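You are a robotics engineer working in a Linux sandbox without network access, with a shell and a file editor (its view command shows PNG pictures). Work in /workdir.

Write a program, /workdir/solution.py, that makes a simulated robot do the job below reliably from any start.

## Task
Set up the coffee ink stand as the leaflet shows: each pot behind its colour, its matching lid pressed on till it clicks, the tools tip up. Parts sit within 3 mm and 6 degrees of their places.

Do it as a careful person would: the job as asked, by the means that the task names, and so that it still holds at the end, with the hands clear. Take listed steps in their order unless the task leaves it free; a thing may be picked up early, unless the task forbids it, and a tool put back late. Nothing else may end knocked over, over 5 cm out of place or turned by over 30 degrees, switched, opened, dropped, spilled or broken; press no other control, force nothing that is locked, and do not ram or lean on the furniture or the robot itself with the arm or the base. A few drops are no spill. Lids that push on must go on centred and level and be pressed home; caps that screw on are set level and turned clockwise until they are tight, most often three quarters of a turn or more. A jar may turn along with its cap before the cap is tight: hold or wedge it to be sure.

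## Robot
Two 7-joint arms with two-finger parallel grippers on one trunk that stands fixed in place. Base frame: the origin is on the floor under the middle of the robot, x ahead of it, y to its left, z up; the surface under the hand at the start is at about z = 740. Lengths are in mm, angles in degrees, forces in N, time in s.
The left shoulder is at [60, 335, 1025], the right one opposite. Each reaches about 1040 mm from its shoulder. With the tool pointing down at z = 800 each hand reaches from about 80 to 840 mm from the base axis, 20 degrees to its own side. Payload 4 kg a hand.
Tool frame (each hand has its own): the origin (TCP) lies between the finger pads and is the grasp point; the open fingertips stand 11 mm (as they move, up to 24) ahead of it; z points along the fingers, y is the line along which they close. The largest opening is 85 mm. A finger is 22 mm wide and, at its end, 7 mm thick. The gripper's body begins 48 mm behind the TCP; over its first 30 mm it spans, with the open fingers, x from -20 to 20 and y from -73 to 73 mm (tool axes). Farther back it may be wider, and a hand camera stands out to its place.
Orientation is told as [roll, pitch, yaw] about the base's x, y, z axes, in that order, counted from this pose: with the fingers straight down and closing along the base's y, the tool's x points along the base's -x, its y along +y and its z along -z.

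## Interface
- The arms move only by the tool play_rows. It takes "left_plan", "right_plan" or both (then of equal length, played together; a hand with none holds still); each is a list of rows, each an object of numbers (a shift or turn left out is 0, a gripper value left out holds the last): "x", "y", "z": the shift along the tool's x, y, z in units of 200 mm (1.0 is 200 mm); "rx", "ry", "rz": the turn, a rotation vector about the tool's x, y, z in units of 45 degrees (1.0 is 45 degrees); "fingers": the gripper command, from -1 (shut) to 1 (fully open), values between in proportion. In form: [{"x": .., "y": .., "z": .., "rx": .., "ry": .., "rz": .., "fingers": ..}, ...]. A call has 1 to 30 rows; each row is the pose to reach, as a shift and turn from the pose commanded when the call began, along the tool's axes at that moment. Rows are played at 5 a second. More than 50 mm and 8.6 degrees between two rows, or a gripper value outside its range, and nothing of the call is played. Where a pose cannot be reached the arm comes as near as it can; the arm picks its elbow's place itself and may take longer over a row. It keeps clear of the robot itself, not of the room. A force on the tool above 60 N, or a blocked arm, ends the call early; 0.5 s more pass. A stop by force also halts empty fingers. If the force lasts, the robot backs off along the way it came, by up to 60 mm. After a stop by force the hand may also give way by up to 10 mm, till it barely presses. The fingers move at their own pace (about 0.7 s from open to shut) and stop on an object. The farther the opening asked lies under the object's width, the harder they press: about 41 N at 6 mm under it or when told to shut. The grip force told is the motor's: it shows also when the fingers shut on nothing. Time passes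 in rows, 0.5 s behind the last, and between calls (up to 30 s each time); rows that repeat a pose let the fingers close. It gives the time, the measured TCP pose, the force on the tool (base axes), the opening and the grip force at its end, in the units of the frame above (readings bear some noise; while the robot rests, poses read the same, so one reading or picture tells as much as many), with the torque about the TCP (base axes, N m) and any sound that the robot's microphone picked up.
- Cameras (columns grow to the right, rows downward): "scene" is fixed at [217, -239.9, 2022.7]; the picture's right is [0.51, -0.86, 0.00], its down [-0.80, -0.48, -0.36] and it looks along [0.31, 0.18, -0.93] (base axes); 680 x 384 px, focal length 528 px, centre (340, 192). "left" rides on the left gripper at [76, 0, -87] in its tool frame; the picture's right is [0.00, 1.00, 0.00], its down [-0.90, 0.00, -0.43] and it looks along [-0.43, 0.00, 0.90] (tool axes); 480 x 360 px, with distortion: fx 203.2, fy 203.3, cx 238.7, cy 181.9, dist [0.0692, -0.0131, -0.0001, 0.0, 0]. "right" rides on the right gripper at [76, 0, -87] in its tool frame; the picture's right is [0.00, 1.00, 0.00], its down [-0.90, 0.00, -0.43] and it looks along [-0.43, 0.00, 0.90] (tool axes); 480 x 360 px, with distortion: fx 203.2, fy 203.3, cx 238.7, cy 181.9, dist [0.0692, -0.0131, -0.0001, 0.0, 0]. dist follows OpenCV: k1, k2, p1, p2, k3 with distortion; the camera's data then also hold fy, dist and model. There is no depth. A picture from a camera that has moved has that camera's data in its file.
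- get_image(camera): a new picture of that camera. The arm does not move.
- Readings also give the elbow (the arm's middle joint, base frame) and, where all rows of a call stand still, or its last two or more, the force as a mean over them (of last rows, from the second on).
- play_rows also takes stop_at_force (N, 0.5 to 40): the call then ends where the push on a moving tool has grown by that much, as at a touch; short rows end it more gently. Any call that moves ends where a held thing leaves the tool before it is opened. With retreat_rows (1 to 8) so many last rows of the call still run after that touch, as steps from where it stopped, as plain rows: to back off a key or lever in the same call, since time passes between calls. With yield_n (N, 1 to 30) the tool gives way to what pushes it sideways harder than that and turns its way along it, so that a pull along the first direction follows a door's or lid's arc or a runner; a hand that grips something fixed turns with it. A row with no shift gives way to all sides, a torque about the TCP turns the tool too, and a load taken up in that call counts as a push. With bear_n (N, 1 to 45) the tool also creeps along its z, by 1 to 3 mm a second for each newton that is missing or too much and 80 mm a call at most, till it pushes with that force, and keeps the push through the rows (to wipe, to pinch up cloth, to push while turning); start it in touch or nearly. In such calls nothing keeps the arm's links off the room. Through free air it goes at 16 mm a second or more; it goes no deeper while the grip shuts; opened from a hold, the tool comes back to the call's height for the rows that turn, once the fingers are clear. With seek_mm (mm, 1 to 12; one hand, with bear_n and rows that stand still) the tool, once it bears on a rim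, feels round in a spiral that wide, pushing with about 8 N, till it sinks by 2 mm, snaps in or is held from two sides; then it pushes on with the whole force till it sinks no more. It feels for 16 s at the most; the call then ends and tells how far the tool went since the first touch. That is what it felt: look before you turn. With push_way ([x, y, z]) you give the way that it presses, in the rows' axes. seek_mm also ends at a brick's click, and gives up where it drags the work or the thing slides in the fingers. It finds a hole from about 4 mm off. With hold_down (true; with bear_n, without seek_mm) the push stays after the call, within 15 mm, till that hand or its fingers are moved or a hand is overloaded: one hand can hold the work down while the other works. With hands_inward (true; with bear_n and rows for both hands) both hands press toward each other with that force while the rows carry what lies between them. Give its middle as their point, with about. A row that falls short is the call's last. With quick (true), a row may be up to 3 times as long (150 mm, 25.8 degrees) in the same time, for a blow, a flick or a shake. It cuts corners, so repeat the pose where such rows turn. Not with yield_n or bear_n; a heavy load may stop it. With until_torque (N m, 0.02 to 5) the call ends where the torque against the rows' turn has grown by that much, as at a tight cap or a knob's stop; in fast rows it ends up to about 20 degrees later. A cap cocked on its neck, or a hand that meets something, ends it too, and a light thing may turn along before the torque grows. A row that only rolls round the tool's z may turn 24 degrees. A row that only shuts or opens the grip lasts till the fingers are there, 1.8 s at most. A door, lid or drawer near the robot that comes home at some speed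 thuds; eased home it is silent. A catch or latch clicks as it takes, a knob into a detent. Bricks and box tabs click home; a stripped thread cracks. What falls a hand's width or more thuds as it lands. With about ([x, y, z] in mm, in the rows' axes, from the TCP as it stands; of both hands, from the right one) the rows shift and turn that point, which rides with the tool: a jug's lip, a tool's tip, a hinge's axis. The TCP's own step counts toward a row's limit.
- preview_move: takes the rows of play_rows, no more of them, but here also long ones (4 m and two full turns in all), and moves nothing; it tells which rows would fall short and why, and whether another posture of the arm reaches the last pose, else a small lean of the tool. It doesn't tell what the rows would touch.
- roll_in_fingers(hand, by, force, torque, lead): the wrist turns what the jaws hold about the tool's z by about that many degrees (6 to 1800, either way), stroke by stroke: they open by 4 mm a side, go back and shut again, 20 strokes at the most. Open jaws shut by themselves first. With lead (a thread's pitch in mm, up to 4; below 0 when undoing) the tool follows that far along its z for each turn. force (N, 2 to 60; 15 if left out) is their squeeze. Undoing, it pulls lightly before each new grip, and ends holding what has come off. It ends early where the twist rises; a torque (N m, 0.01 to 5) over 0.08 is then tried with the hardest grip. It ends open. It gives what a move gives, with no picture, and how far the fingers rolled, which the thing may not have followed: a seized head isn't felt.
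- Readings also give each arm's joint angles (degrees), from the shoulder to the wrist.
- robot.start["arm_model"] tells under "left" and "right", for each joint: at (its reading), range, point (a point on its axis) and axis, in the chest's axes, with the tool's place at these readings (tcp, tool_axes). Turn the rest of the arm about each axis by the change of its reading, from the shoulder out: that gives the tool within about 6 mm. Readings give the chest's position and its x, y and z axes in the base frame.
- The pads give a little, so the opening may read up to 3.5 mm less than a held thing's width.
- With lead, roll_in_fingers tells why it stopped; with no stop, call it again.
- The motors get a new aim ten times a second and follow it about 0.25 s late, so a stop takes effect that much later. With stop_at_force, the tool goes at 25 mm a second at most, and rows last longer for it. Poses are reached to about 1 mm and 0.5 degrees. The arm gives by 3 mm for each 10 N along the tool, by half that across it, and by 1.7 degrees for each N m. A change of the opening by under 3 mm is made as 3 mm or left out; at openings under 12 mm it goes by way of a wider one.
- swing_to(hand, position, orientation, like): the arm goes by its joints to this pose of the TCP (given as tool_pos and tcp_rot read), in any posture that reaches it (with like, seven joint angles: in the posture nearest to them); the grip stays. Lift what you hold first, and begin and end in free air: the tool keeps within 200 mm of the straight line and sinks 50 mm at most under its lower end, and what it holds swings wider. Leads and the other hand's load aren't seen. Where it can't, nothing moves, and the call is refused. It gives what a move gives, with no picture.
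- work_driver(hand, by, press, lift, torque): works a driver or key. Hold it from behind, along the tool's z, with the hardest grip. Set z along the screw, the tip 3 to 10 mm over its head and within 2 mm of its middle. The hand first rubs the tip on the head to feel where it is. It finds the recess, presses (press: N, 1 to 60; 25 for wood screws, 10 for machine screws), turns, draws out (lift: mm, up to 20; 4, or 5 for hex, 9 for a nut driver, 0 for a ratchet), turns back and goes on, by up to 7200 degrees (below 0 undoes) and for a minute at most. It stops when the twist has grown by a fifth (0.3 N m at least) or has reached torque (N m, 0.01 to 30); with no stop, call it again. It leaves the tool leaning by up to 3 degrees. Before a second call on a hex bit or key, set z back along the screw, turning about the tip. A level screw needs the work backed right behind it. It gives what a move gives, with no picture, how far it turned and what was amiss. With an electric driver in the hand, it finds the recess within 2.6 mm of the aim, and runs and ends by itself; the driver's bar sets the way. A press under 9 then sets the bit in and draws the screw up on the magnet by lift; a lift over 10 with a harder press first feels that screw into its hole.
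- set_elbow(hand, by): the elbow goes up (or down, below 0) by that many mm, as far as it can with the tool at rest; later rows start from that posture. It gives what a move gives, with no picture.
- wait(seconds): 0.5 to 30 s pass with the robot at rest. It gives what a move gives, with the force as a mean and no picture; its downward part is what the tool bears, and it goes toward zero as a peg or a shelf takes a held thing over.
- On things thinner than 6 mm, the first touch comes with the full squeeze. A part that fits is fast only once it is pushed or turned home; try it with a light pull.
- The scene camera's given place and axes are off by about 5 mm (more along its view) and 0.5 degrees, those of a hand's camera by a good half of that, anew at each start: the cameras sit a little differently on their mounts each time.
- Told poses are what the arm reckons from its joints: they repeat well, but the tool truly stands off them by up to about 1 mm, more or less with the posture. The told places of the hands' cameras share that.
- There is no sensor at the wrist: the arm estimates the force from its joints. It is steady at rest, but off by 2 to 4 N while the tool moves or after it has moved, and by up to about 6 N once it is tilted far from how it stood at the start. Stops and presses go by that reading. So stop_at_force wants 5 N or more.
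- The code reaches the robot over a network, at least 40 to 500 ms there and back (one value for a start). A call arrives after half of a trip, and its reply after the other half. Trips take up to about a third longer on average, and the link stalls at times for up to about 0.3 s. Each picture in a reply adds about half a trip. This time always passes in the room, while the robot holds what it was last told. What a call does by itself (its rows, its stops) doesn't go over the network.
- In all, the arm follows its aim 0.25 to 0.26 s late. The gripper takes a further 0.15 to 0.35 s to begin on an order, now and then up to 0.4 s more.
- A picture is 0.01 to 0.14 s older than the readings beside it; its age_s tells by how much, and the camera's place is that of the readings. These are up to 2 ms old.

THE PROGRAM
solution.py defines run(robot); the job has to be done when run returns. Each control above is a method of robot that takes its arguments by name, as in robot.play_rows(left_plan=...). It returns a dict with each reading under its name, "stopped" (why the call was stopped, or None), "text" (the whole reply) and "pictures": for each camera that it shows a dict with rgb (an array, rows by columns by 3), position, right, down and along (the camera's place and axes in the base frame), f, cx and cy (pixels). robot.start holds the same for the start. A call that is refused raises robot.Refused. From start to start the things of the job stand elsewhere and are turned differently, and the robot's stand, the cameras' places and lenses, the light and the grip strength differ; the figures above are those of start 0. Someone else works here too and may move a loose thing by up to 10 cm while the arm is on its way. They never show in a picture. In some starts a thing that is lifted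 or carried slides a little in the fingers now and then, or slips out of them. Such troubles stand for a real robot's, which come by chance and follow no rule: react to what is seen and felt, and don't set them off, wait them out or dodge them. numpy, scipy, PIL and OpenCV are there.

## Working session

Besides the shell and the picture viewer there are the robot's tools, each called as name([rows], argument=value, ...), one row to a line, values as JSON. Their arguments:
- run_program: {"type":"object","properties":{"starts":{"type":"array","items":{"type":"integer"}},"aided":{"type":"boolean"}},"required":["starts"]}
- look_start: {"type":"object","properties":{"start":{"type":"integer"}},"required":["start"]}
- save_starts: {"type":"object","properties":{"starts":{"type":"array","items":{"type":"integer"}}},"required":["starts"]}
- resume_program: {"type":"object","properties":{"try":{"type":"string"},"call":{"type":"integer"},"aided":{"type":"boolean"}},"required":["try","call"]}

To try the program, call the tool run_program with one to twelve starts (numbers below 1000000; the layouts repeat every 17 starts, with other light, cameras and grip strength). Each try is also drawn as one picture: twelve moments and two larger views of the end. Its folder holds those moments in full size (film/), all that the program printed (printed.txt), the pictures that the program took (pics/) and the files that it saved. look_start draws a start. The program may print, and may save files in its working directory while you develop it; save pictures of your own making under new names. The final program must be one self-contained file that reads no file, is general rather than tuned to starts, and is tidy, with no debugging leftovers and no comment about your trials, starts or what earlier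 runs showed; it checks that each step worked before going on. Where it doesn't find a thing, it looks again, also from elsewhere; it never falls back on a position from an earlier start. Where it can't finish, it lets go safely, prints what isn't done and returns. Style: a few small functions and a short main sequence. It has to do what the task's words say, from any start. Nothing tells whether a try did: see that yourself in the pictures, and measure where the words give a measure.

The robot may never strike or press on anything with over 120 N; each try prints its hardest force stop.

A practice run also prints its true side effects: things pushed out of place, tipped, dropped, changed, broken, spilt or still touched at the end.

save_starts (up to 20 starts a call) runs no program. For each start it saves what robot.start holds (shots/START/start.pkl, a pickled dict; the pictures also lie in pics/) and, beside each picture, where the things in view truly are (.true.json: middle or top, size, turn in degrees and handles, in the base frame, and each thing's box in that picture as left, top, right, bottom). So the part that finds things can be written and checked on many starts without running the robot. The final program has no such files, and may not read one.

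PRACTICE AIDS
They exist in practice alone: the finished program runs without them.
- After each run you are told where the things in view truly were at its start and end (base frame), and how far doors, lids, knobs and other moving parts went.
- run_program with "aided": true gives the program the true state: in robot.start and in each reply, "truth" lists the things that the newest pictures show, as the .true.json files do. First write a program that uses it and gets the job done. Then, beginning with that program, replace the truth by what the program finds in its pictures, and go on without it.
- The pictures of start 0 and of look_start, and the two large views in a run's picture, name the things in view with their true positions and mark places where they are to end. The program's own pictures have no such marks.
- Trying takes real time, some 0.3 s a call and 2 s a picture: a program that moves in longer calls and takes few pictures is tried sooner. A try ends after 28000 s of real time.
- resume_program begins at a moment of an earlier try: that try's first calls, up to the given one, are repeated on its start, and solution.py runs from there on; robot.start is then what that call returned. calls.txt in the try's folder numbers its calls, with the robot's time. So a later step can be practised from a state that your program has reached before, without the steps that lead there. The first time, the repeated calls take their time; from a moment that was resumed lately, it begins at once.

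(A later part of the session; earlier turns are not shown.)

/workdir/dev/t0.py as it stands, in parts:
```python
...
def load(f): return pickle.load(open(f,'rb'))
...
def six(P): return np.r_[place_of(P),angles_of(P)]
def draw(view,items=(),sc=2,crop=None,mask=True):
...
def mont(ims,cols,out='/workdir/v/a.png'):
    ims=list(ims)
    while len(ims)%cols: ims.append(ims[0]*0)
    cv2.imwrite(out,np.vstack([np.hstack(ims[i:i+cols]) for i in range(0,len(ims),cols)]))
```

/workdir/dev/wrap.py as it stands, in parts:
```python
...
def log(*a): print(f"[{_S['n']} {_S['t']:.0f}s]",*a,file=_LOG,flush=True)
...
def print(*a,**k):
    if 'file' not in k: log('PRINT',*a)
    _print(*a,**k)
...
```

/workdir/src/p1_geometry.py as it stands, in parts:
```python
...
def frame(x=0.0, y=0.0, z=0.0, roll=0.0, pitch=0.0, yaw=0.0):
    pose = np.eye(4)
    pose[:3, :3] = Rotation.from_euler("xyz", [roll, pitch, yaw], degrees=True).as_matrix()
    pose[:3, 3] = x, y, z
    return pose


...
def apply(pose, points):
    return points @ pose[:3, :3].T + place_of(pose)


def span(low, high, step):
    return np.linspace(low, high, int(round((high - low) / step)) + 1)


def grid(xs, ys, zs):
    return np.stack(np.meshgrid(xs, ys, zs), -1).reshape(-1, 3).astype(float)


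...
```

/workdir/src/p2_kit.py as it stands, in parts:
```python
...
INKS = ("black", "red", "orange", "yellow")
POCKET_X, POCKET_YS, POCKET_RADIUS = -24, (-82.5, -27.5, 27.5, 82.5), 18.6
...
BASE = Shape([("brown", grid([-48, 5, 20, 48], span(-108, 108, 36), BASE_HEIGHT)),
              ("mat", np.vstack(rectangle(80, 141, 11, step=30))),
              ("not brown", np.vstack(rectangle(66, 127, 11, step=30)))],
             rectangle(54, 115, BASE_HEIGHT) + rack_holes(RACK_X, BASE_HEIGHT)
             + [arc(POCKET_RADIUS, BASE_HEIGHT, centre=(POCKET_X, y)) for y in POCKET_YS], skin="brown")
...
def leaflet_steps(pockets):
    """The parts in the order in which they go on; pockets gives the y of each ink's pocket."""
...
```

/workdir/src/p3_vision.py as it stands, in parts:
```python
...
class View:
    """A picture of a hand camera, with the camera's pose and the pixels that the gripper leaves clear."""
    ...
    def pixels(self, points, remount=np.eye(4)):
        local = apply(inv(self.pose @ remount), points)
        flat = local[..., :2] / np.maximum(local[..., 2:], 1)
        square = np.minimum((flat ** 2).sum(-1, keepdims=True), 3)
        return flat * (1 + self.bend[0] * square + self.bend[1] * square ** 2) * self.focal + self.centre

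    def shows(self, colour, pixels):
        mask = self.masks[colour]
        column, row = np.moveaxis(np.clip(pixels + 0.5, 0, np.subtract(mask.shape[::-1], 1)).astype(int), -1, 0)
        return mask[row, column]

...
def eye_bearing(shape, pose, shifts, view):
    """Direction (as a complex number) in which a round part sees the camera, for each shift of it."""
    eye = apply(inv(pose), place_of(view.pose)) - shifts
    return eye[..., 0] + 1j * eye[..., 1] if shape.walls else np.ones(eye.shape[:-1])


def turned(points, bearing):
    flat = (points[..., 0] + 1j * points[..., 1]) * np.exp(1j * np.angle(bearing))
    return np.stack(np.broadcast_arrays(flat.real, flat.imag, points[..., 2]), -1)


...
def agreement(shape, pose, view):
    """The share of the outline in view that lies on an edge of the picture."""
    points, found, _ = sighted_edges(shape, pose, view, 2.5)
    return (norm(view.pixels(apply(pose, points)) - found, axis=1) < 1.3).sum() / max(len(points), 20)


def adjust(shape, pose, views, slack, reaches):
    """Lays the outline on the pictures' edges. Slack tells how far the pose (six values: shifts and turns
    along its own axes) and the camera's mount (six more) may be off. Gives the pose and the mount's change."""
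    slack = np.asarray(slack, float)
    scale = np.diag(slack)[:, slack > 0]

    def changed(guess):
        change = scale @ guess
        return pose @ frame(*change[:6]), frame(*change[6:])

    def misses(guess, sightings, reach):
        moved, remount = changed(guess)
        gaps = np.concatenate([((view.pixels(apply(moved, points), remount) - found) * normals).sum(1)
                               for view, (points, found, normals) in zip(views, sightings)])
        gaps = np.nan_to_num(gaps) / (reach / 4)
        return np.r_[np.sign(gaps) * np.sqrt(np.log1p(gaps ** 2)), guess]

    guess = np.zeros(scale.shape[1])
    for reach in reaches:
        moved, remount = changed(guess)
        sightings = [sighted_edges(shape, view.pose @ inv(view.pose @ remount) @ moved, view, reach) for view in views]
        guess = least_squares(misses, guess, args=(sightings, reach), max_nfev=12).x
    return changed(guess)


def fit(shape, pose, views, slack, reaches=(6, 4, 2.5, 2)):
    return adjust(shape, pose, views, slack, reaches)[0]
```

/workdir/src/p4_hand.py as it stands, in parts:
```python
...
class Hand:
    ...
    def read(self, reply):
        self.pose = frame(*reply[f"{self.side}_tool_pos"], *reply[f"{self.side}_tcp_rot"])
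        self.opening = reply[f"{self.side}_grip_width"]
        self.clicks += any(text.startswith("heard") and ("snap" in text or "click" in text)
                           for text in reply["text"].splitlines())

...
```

```bash
cd /workdir && cut -c1-190 runs/012_start14/log.txt | head -42; echo; grep -v "hold \|match" runs/012_start8/log.txt | cut -c1-170 | head -120
```

```text
[3 17s]   match [561.7  51.7 749.    0. ] 1.0
[4 17s]   match [562.5  47.5 749.    0. ] 1.0
[17 37s] calib right [564.1  51.2 748.3   0.   -0.2  -0.1] [ 0.4  0.3 -1.4 -0.1  0.1  0.1]
[31 56s] calib left [564.5  49.1 749.8   0.   -0.1  -0.2] [-1.1  0.  -5.5 -0.3  0.2 -0. ]
[33 59s] labels {'black': -82.5, 'red': -27.5, 'orange': 27.5, 'yellow': 82.5}
[33 59s] == black pot
[36 62s]   match [613.4 239.4 750.   -0.2] 0.97
[40 66s]   measure [38, 40] score 0.93 [614.1 239.3 749.9   0.   -0.1  -0.2] [1.0, 0.97]
[53 81s]   picked left [613.8 239.3 750.7   0.   -0.1  -0.2] w 36.0 f 28.8 true-this [ 1.2  0.7 -1.7] tilt 0
[55 83s]   hold [-0.2  0.  -0.  -0.   0.  -0. ] 0.98
[58 87s]   hold [-0.2  0.3 -0.1 -0.   0.   0. ] 0.88
[59 88s]   seat shift [ 0.2  0.3 -0.1  0.   0.   0. ]
[61 89s]   hold [-0.3  0.4 -0.3 -0.   0.  -0. ] 0.98
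[63 92s]   down 7 True [-0.  -0.5  0.8] F [-1.6, 0.7, 1.4]
[70 100s]   measure [68, 70] score 0.0 None False
[70 100s]   SEAT black pot None False true-this [ 1.9  0.3 -0.7] tilt 0
[72 103s]   match [339.9  58.4 749.4  -0.2] 0.0
[74 105s]   match [339.9  58.4 749.4  -0.2] 0.0
[77 110s]   match [547.3 -26.8 748.2  -0.1] 0.89
[81 113s]   measure [79, 81] score 0.68 None False
[83 115s]   match [ 338.3 -392.9  747.4   -0.1] 0.0
[86 119s]   match [339.9  58.4 749.4  -0.2] 0.0
[88 121s]   match [339.9  58.4 749.4  -0.2] 0.0
[90 124s]   match [339.9  58.4 749.4  -0.2] 0.0
[92 125s]   match [544.6 -34.8 749.7  -0.2] 0.63
[95 130s]   match [548.3 -22.8 748.2  -0.1] 0.84
[99 134s]   measure [97, 99] score 0.63 None False
[101 136s]   match [ 338.3 -392.9  747.4   -0.1] 0.0
[103 139s]   match [547.3 -31.3 748.2  -0.1] 0.89
[107 142s]   measure [105, 107] score 0.72 [544.4 -31.8 749.8   0.   -0.2  -0.1] [0.68, 0.86]
[118 155s]   picked right [542.5 -31.4 754.4   0.   -0.2  -0.1] w 36.0 f 28.9 true-this [-0.5 -0.6  2.6] tilt 0
[120 157s]   hold [-0.4  0.9  0.1  0.   0.  -0. ] 0.75
[123 159s]   hold [ -0.5   0.5 -13.3   0.    0.   -0. ] 0.66
[124 161s]   seat shift [ 0.6  0.3 -0.1  0.   0.   0.2]
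[127 163s]   hold [ -0.9  -0.1 -13.1   0.    0.   -0. ] 0.63
[132 169s]   down 7 False [ 0.3  0.5 -5.4] F [0.4, -0.4, -0.6]
[139 176s]   measure [137, 139] score 0.65 None False
[139 176s]   SEAT black pot None False true-this [ 1.1 -0.7  0.8] tilt 0
[141 178s]   match [544.3 -26.8 748.2  -0.1] 0.84
[145 181s]   measure [143, 145] score 0.0 None False
[147 183s]   match [ 338.3 -392.9  747.4   -0.1] 0.0
[150 188s]   match [339.9  58.4 749.4  -0.2] 0.0

[17 22s] calib right [566.2 -51.3 748.8   0.2  -0.2   0. ] [ 1.  -2.8  0.5  0.1  0.   0.2]
[31 41s] calib left [565.  -50.  749.2   0.   -0.2   0.1] [ 1.3  0.1 -6.  -0.   0.3 -0.3]
[35 44s] labels {'black': -82.5, 'red': -27.5, 'orange': 27.5, 'yellow': 82.5}
[35 44s] == black pot
[42 51s]   measure [40, 42] score 0.89 [614.9 139.7 749.4   0.   -0.2   0.1] [1.0, 0.99]
[50 62s]   picked left [614.5 139.9 749.7   0.   -0.2   0.1] w 36.0 f 32.5 true-this [ 0.5  0.1 -0.7] tilt 0
[56 69s]   seat shift [-0.1  0.1 -0.1  0.   0.   0. ]
[62 75s]   down 7 True [-0.3 -0.2  0.8] F [0.4, -0.4, 1.3]
[69 82s]   measure [67, 69] score 0.0 None False
[69 82s]   SEAT black pot None False true-this [ 0.9 -0.4 -0.1] tilt 0
[80 96s]   measure [78, 80] score 0.87 [ 545.8 -134.7  750.1    0.2   -0.2    0. ] [0.77, 0.8]
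[91 110s]   picked right [ 543.7 -134.4  755.2    0.2   -0.2    0. ] w 36.0 f 32.8 true-this [-1.7  1.4  1.8] tilt 0
[97 115s]   seat shift [ 0.1 -0.5  0.2  0.   0.   0.1]
[107 125s]   down 7 False [ 0.8 -0.  -5. ] F [-1.9, -0.8, -1.2]
[114 132s]   measure [112, 114] score 0.82 [ 541.7 -135.1  758.9    2.5   -4.1    0.2] [0.96, 0.96]
[114 132s]   SEAT black pot [-0.9 -0.8  2.6  2.3 -3.9  0. ] False true-this [-2.3 -0.2 -0.5] tilt 9
[114 132s] == red pot
[125 144s]   measure [123, 125] score 0.93 [534.9 219.8 749.1   0.   -0.2   0.1] [0.97, 0.99]
[139 160s]   picked left [534.5 220.  749.6   0.   -0.2   0.1] w 36.0 f 32.9 true-this [ 0.5  0.  -0.6] tilt 0
[145 167s]   seat shift [ 0.1 -0.3 -0.3  0.   0.   0. ]
[155 177s]   down 7 True [-0.6 -0.2  0.9] F [0.2, 0.4, 1.3]
[162 184s]   measure [160, 162] score 0.99 [541.1 -78.7 757.7   0.    0.    0.2] [1.0, 0.99]
[162 184s]   SEAT red pot [-0.2 -0.4  0.7 -0.   0.2 -0. ] True true-this [-0.  -0.4 -0.1] tilt 0
[162 184s] == orange pot
[168 190s]   measure [166, 168] score 0.84 [534.6 139.7 749.6   0.   -0.2   0.1] [0.97, 0.99]
[179 204s]   picked left [534.4 139.9 749.9   0.   -0.2   0.1] w 36.0 f 33.3 true-this [ 0.6 -0.9 -0.9] tilt 0
[185 210s]   seat shift [ 0.5 -0.5  0.1  0.   0.   0. ]
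[194 219s]   down 7 True [-0.4  0.7  1.2] F [0.5, 0.3, 1.2]
[201 226s]   measure [199, 201] score 0.9 [541.4 -22.8 757.3  -0.3   0.5   0.1] [0.99, 1.0]
[201 226s]   SEAT orange pot [-0.1  0.4  0.2 -0.3  0.7  0. ] True true-this [ 1.   0.6 -0.1] tilt 0
[201 226s] == yellow pot
[207 232s]   measure [205, 207] score 0.9 [614.4 219.6 749.9   0.   -0.2   0.1] [0.95, 0.96]
[217 244s]   picked left [614.3 219.8 750.1   0.   -0.2   0.1] w 36.0 f 33.3 true-this [ 0.7  0.2 -1.1] tilt 0
[223 251s]   seat shift [ 0.2 -0.5 -0.1  0.   0.   0. ]
[233 261s]   down 7 True [0.2 0.  0.4] F [-0.2, 0.1, 1.6]
[240 268s]   measure [238, 240] score 0.0 None False
[240 268s]   SEAT yellow pot None False true-this [ 1.1 -0.4 -0.2] tilt 0
[251 282s]   measure [249, 251] score 0.62 None False
[269 304s]   measure [267, 269] score 0.65 None False
[279 313s]   measure [277, 279] score 0.9 [546.8  30.7 750.7   0.2  -0.2   0. ] [0.77, 0.81]
[286 324s] PRINT something is in the right hand's way; looking again
[292 329s]   measure [290, 292] score 0.97 [542.5  30.5 757.5   0.1   0.8   0.1] [0.91, 0.97]
[292 329s]   SEAT yellow pot [-0.3 -0.3  0.8 -0.1  0.9  0. ] True true-this [-0.1  0.8 -0. ] tilt 0
[292 329s] == black lid
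[298 335s]   measure [296, 298] score 0.99 [ 555.3 -222.8  743.6    0.2   -0.2    0. ] [1.0, 0.98]
[309 348s]   picked right [ 553.6 -223.2  747.5    0.2   -0.2    0. ] w 36.7 f 32.8 true-this [-1.6  0.2  1.5] tilt 0
[315 354s]   seat shift [ 0.3 -0.5  1.3  0.   0.   0. ]
[324 363s]   down 7 True [ 1.1 -0.5 -0.2] F [-1.4, 0.0, -1.0]
[331 371s]   down 12 True [ 542.3 -133.6  824.8] F [-2.2, 0.6, -1.0]
[332 373s]   msg right [542.1, -133.6, 823.6] ['heard: snap']
[332 373s]   down 20 True [ 542.1 -133.6  823.6] F [-2.2, 0.0, -2.7]
[338 378s]   measure [336, 338] score 1.0 [ 543.5 -134.5  787.7   -0.1    1.1    0.1] [1.0, 1.0]
[338 378s]   SEAT black lid [ 1.1 -0.  -0.  -0.3  1.3  0. ] True true-this [-0.2  0.9  0.5] tilt 0
[338 378s] == red lid
[344 384s]   measure [342, 344] score 1.0 [ 616.9 -241.3  746.2    0.2   -0.2    0. ] [1.0, 1.0]
[355 398s]   picked right [ 616.  -241.3  748.6    0.2   -0.2    0. ] w 36.7 f 32.9 true-this [-1.   0.3  0.4] tilt 0
[361 404s]   seat shift [ 0.  -1.1  1.1  0.   0.   0. ]
[368 411s]   down 7 True [ 0.8 -0.7  0. ] F [-1.1, 1.0, -1.7]
[374 419s]   down 12 True [541.9 -78.7 825. ] F [-2.5, 0.0, 0.5]
[375 421s]   msg right [542.4, -78.2, 823.6] ['heard: snap']
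[375 421s]   down 20 True [542.4 -78.2 823.6] F [-2.3, 0.6, -0.9]
[381 426s]   measure [379, 381] score 1.0 [543.  -79.5 788.2   0.2   1.    0.1] [0.98, 0.98]
[381 426s]   SEAT red lid [ 0.5 -0.2  0.4  0.   1.2  0. ] True true-this [-0.1  0.9  0.3] tilt 0
[381 426s] == orange lid
[387 432s]   measure [385, 387] score 0.98 [ 600.7 -314.2  746.5    0.2   -0.2    0. ] [1.0, 1.0]
[400 448s]   picked right [ 600.  -314.3  748.5    0.2   -0.2    0. ] w 36.5 f 33.3 true-this [-1.   0.3  0.5] tilt 0
[406 455s]   seat shift [ 0.3 -0.2  1.2  0.   0.   0. ]
[416 465s]   down 7 True [ 0.8 -0.8 -0.1] F [-2.0, -0.8, -0.4]
[422 473s]   down 12 True [542.4 -23.7 824.8] F [0.3, -0.1, 0.4]
[423 475s]   msg right [542.5, -23.6, 823.7] ['heard: snap']
[423 475s]   down 20 True [542.5 -23.6 823.7] F [-2.4, -0.8, 0.5]
[429 480s]   measure [427, 429] score 1.0 [543.3 -24.2 787.9   0.2  -1.5   0.1] [0.96, 1.0]
[429 480s]   SEAT orange lid [ 0.5  0.   0.2  0.  -1.3 -0. ] True true-this [-0.1  0.9  0.2] tilt 0
[429 480s] == yellow lid
[435 486s]   measure [433, 435] score 1.0 [ 536.  -321.2  748.3    0.2   -0.2    0. ] [1.0, 1.0]
[447 501s]   picked right [ 535.9 -321.4  749.     0.2   -0.2    0. ] w 36.7 f 32.4 true-this [-0.9  0.4  0. ] tilt 0
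[450 505s]   msg right [586.9, -318.9, 834.5] ['stopped in row 3 (right hand): the held thing left the tool; the commanded pose is now the measured one']
[450 505s]   SLIP lid 1.4s after grip, at [ 586.9 -318.9  834.5] change [-14.4  -1.5 -61.    0.  -36.5] now [574.0, -320.0, 755.0] 0 -80.0 
[450 505s] PRINT the right arm fell short: stopped in row 3 (right hand): the held thing left the tool; the commanded pose is now the measured one; looking again
[456 512s]   measure [454, 456] score 0.57 None False
[456 512s]   SEAT yellow lid None False true-this [ -0.  -54.1  -0. ] tilt 0
[462 518s]   measure [460, 462] score 1.0 [ 575.7 -321.5  747.4    0.2   -0.2    0. ] [1.0, 1.0]
[470 528s]   picked right [ 575.2 -321.8  748.7    0.2   -0.2    0. ] w 36.5 f 32.8 true-this [-1.2  0.8  0.3] tilt 0
[476 536s]   seat shift [ 1.  -0.6  1.   0.   0.   0. ]
[480 540s]   down 7 True [0.8 0.2 0. ] F [-1.6, -0.3, 0.4]
[486 548s]   down 12 True [541.3  31.1 825. ] F [-1.5, 0.3, -0.1]
[487 549s]   msg right [540.8, 31.2, 823.8] ['heard: snap']
[487 549s]   down 20 True [540.8  31.2 823.8] F [-0.6, -0.1, 0.0]
[493 555s]   measure [491, 493] score 1.0 [543.5  31.4 787.8   0.1  -1.6   0.1] [0.96, 0.96]
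[493 555s]   SEAT yellow lid [ 0.7  0.5  0.  -0.  -1.4  0. ] True true-this [-0.   1.9 -0. ] tilt 0
[493 555s] == right post
[501 565s]   measure [499, 501] score 0.59 None False
[508 572s]   measure [506, 508] score 1.0 [695.4  69.9 751.2   0.   -0.2   0.1] [0.95, 0.98]
[524 592s]   picked left [695.4  70.1 750.9   0.   -0.2   0.1] w 16.1 f 32.8 true-this [-0.4 -1.1  0.1] tilt 0
[530 599s]   seat shift [ 0.5 -0.2 -0.3  0.   0.   0.1]
[538 607s]   down 7 True [-0.5 -0.3  0. ] F [1.0, -2.6, 0.8]
[545 614s]   measure [543, 545] score 0.77 None False
[545 614s]   SEAT right post None False true-this [-0.1 -0.  -0.3] tilt 0
[551 621s]   measure [549, 551] score 0.96 [695.1 130.1 751.4   0.   -0.2   0.1] [0.95, 0.95]
[561 633s]   picked left [695.1 130.1 751.3   0.   -0.2   0.1] w 16.1 f 32.9 true-this [-0.1 -0.1 -0.3] tilt 0
[567 640s]   seat shift [ 0.5 -0.2 -0.1  0.   0.   0. ]
[569 642s]   SLIP post 7.5s after grip, at [ 600.2 -142.5  830.8] change [1.1 0.  0.6 3.  0. ] now [606.0, -142.0, 816.0] 3 -90.0 
[570 643s]   SLIP post 8.5s after grip, at [ 595.6 -141.2  824.8] change [-0.4 -0.3  0.  17.   0. ] now [601.0, -141.0, 810.0] 20 -89.0 
[577 650s]   down 7 False [ 2.5 -1.3 14.1] F [4.6, -1.7, 2.2]
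[584 658s]   measure [582, 584] score 0.71 None False
[584 658s]   SEAT right post None False true-this [-10.1  -0.    3.7] tilt 20
[590 665s]   measure [588, 590] score 0.72 None False
[599 676s]   measure [597, 599] score 0.62 None False
[605 683s]   measure [603, 605] score 0.58 None False
[612 691s]   measure [610, 612] score 0.71 None False
[620 700s]   measure [618, 620] score 0.71 None False
[626 705s]   measure [624, 626] score 0.6 None False
[633 715s]   measure [631, 633] score 0.0 None False
[639 722s]   measure [637, 639] score 0.0 None False
[645 729s]   measure [643, 645] score 0.59 None False
[651 735s]   measure [649, 651] score 0.74 None False
[651 735s] PRINT the right post was not found; looking again
[653 739s]   msg left [558.5, -19.9, 963.0] ['left hand out of reach, approached as far as the arm can: row 10 (row 10: the arm would meet the other arm; short by 26.0 mm
[653 739s] Traceback (most recent call last):
  File "solution.py", line 810, in run
```

```bash
cd /workdir/dev && cat > d0.py <<'EOF'
exec(open('/workdir/dev/t0.py').read())
import json
for f in sorted(glob.glob('/workdir/src/p[4-9]_*.py')): exec(compile(open(f).read(),f,'exec'))
_C={}
def V(run,n):
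    d=f'/workdir/runs/{run}'
    if run not in _C: _C[run]=load(d+'/pics.pkl')
    e=_C[run][n]; f=f"{d}/pics/{n:03d}_{e['side']}"
    pic=json.load(open(f+'.json')); pic['rgb']=cv2.imread(f+'.png')[...,::-1]
    v=View(pic,e['mount'],e['pose'],e['opening']); v.e=e; v.n=n; return v
PARTS={p.name:p for p in leaflet_steps(dict(zip(INKS,POCKET_YS)))}
def groups(shape,pose,views):
    return [(c,[round(float(v.shows(c,v.pixels(apply(pose,turned(p,eye_bearing(shape,pose,np.zeros(3),v))))).mean()),2) for v in views]) for c,p in shape.spots]
def crop(v,shape,P,z,sc=5,size=(320,320)): return draw(v,[(shape,P)] if shape else [],sc=sc,crop=(apply(P,np.array([0,0,z])),size))
EOF
cat ../runs/012_start8/pics/067_left.json; cat > d1.py <<'EOF'
exec(open('d0.py').read())
ims=[]
for run,ns,name in (('012_start14',(68,70),'black pot'),('012_start8',(238,240),'yellow pot'),('012_start8',(543,545),'right post')):
    vs=[V(run,n) for n in ns]; p=PARTS[name]; B=vs[0].e['base']
    B2=fit(BASE,B,vs,[2,2,1,0,0,.5],(4,3,2)); print(six(inv(B)@B2))
    print(groups(p.shape,B2@p.seat,vs),[agreement(p.shape,B2@p.seat,v) for v in vs])
    ims+=[crop(v,p.shape,B2@p.seat,30) for v in vs]
mont(ims,6)
EOF
python3 d1.py
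```

```text
cat: ../runs/012_start8/pics/067_left.json: No such file or directory
Traceback (most recent call last):
  File "/workdir/dev/d1.py", line 4, in <module>
    vs=[V(run,n) for n in ns]; p=PARTS[name]; B=vs[0].e['base']
        ~^^^^^^^
  File "<string>", line 9, in V
FileNotFoundError: [Errno 2] No such file or directory: '/workdir/runs/012_start14/pics/068_left.json'
```

View /workdir/v/a.png

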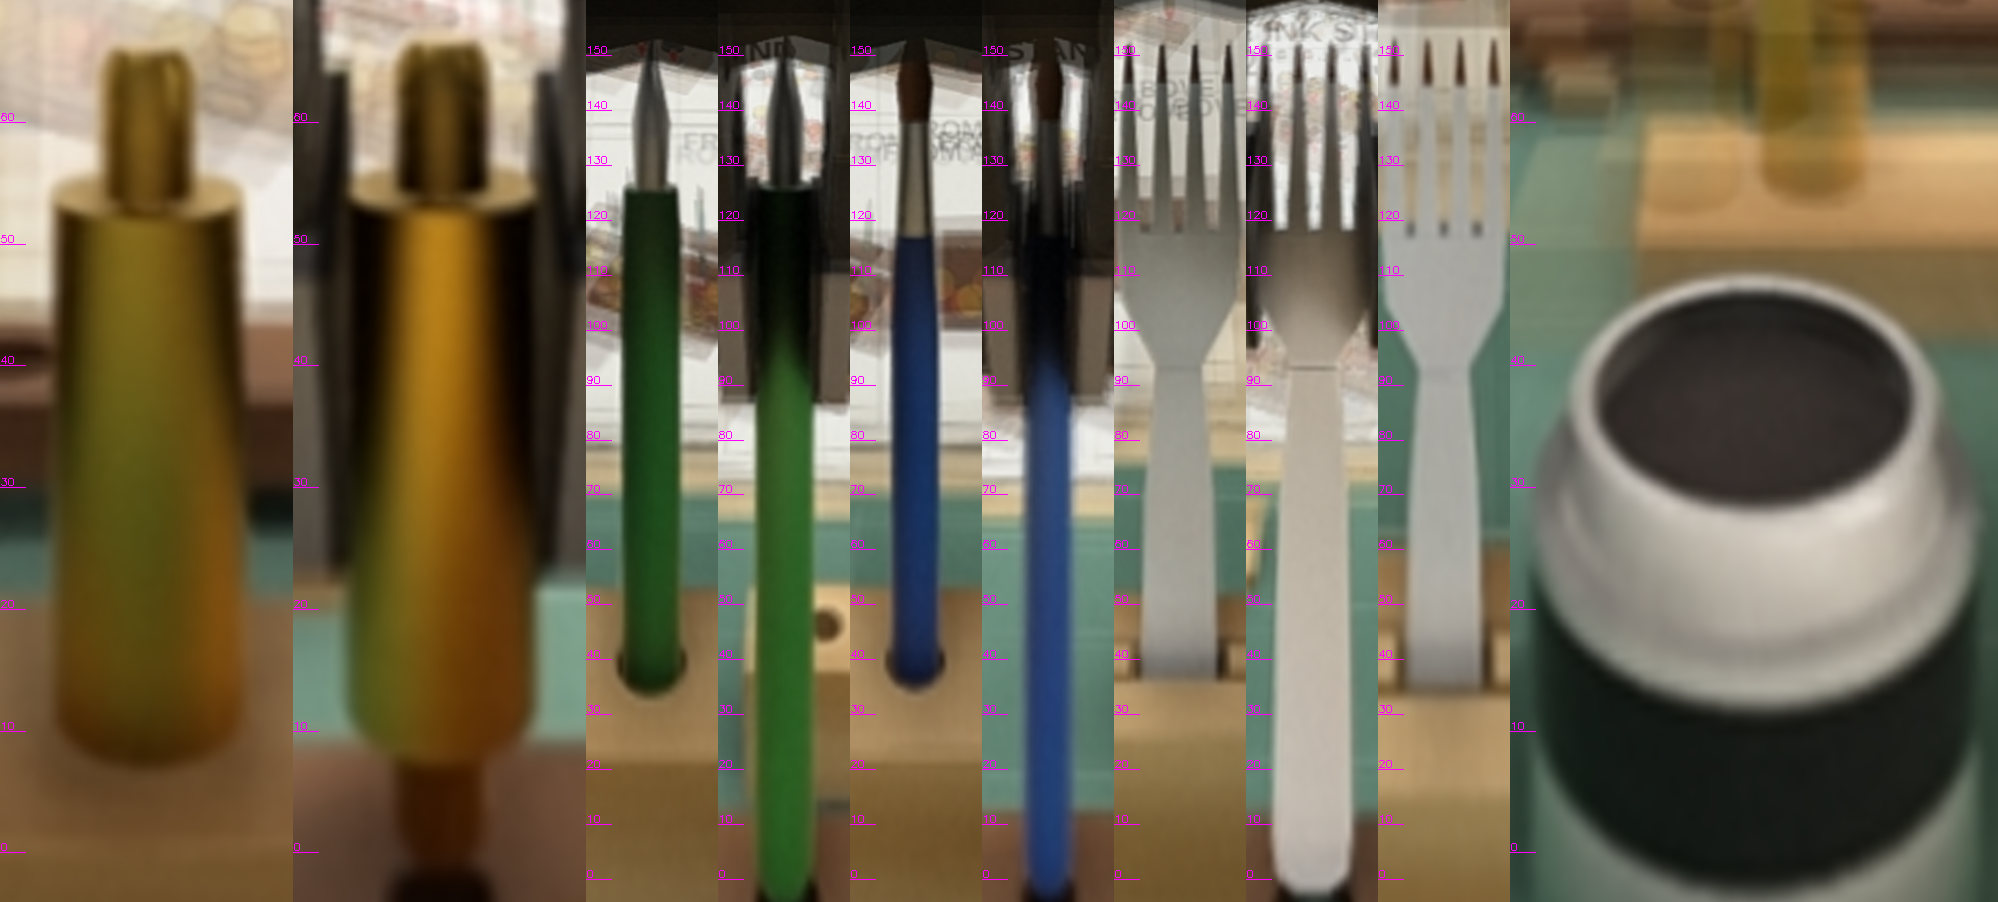

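```bash
cd /workdir/dev && ls ../runs/012_start14/pics/*.png | xargs -n1 basename | head -24 | tr '\n' ' '; ls ../runs/012_start14/pics/*.png | wc -l; ls ../runs/012_start8/pics/*.png | wc -l; python3 -c "
import pickle
for s in (14,8):
    d=pickle.load(open(f'../runs/012_start{s}/pics.pkl','rb')); print(len(d),list(d)[:21])"; head -8 ../runs/012_start14/calls.txt | cut -c1-100; cat ../runs/012_start14/pics/00[1-9]_left.json | head -c 600
```

```text
000_left.png 000_right.png 000_scene.png 004_left.png 005_right.png 009_right.png 012_right.png 014_right.png 016_right.png 019_right.png 021_right.png 026_left.png 029_left.png 031_left.png 033_left.png 036_left.png 038_left.png 040_left.png 044_left.png 046_left.png 049_left.png 052_left.png 058_left.png 066_left.png 71
198
68 [3, 4, 7, 9, 11, 13, 15, 17, 21, 23, 25, 27, 29, 31, 33, 36, 38, 40, 43, 48, 55]
195 [3, 4, 7, 9, 11, 13, 15, 17, 21, 23, 25, 27, 29, 31, 33, 35, 38, 40, 42, 46, 48]
1 15.5 s swing_to
2 17.3 s swing_to
3 17.4 s get_image
4 19.4 s get_image
5 23.3 s play_rows
6 25.7 s play_rows
7 25.8 s get_image
8 29.3 s play_rows
{"position": [380.0, 199.9, 1112.2], "right": [-0.0045, 1.0, -0.0067], "down": [0.8139, 0.0076, 0.581], "along": [0.581, -0.003, -0.814], "f": 203.2, "cx": 238.7, "cy": 181.9, "fy": 203.3, "dist": [0.0692, -0.0131, -0.0001, 0.0, 0], "model": "radial", "age_s": 0.028}xargs: basename: terminated by signal 13
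```

```bash
cd /workdir/dev && python3 - <<'EOF'
s=open('d0.py').read()
s=s.replace('''f=f"{d}/pics/{n:03d}_{e['side']}"''','''f=sorted(glob.glob(d+'/pics/*.png'),key=lambda f:int(f.split('/')[-1].split('_')[0]))[3+list(_C[run]).index(n)][:-4]''')
open('d0.py','w').write(s)
EOF
python3 d1.py
```

```text
[ 0.11  0.12 -0.06  0.    0.    0.12]
[('black', [0.1, 0.1]), ('white', [1.0, 1.0]), ('not white', [1.0, 1.0])] [np.float64(0.9746835443037974), np.float64(0.9620253164556962)]
[ 0.66 -0.85  0.2   0.    0.   -0.05]
[('yellow', [0.0, 0.0]), ('white', [0.65, 1.0]), ('not white', [1.0, 1.0])] [np.float64(0.9873417721518988), np.float64(0.9367088607594937)]
[ 0.47 -0.41 -0.21  0.    0.   -0.09]
[('brass', [0.07, 0.36]), ('not brass', [1.0, 1.0])] [np.float64(0.875), np.float64(0.96875)]
```

View /workdir/v/a.png

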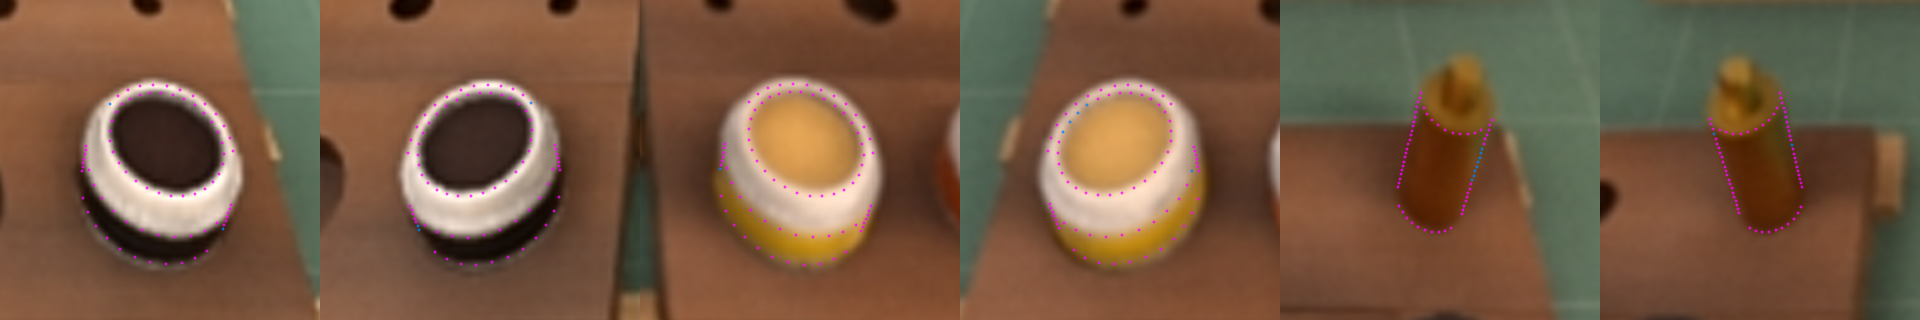

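```bash
cd /workdir/dev && cat > c2.py <<'EOF'
exec(open('d0.py').read())
rows=[]
for s in range(17):
    st=load(f'../shots/{s}/start.pkl'); T=json.load(open(f'../shots/{s}/pics/000_scene.true.json'))['things']
    b=[t for t in T if 'base' in t['name']][0]['centre']
    for side in ('left','right'):
        v=View(st['pictures'][side],frame(),frame(*st[side+'_tool_pos'],*st[side+'_tcp_rot']),85)
        def col(P):
            px=v.pixels(P); px=px[v.shows('clear',px)].round().astype(int); return np.median(v.rgb[px[:,1],px[:,0]],0) if len(px) else np.full(3,np.nan)
        mat=np.median(v.rgb[v.masks['mat']],0); base=col(grid(b[0]+span(0,20,4),b[1]+span(-100,100,5),771)); tab=col(grid(span(380,450,5),b[1]+span(-300,300,5),740))
        rows.append([mat,base,tab])
R=np.array(rows); ch=lambda c:np.log(c)-np.log(c).mean(-1,keepdims=True)
print('mean',R.mean(0)); print('std raw',ch(R).std(0)*100); print('std after mat',(ch(R)-ch(R[:,:1])).std(0)*100)
def hs(c): return cv2.cvtColor(np.float32(c)/255,cv2.COLOR_RGB2HSV)
for name,X in (('raw',R),('wb',R*np.exp(ch(R[:,:1].mean(0))-ch(R[:,:1])))):
    h=hs(X); print(name,'min',h.min(0)[:,:2].ravel(),'max',h.max(0)[:,:2].ravel())
print((ch(R[:,0])-ch(R[:,0].mean(0)))[[16,17,28,29]])
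EOF
python3 c2.py
```

```text
mean [[ 96.62 126.62 109.  ]
 [131.54  92.5   65.63]
 [235.32 214.37 170.71]]
std raw [[3.31 0.82 3.03]
 [4.52 1.04 4.63]
 [3.54 1.06 3.07]]
std after mat [[0.   0.   0.  ]
 [2.44 0.74 2.84]
 [2.36 0.95 1.59]]
raw min [116.67   0.17  20.77   0.42  30.99   0.17] max [161.82   0.28  27.06   0.58  57.86   0.39]
wb min [144.76   0.24  22.7    0.46  33.74   0.19] max [144.76   0.24  26.41   0.56  62.85   0.31]
[[ 0.08 -0.02 -0.06]
 [-0.05  0.01  0.05]
 [ 0.06 -0.01 -0.05]
 [ 0.01  0.   -0.01]]
```

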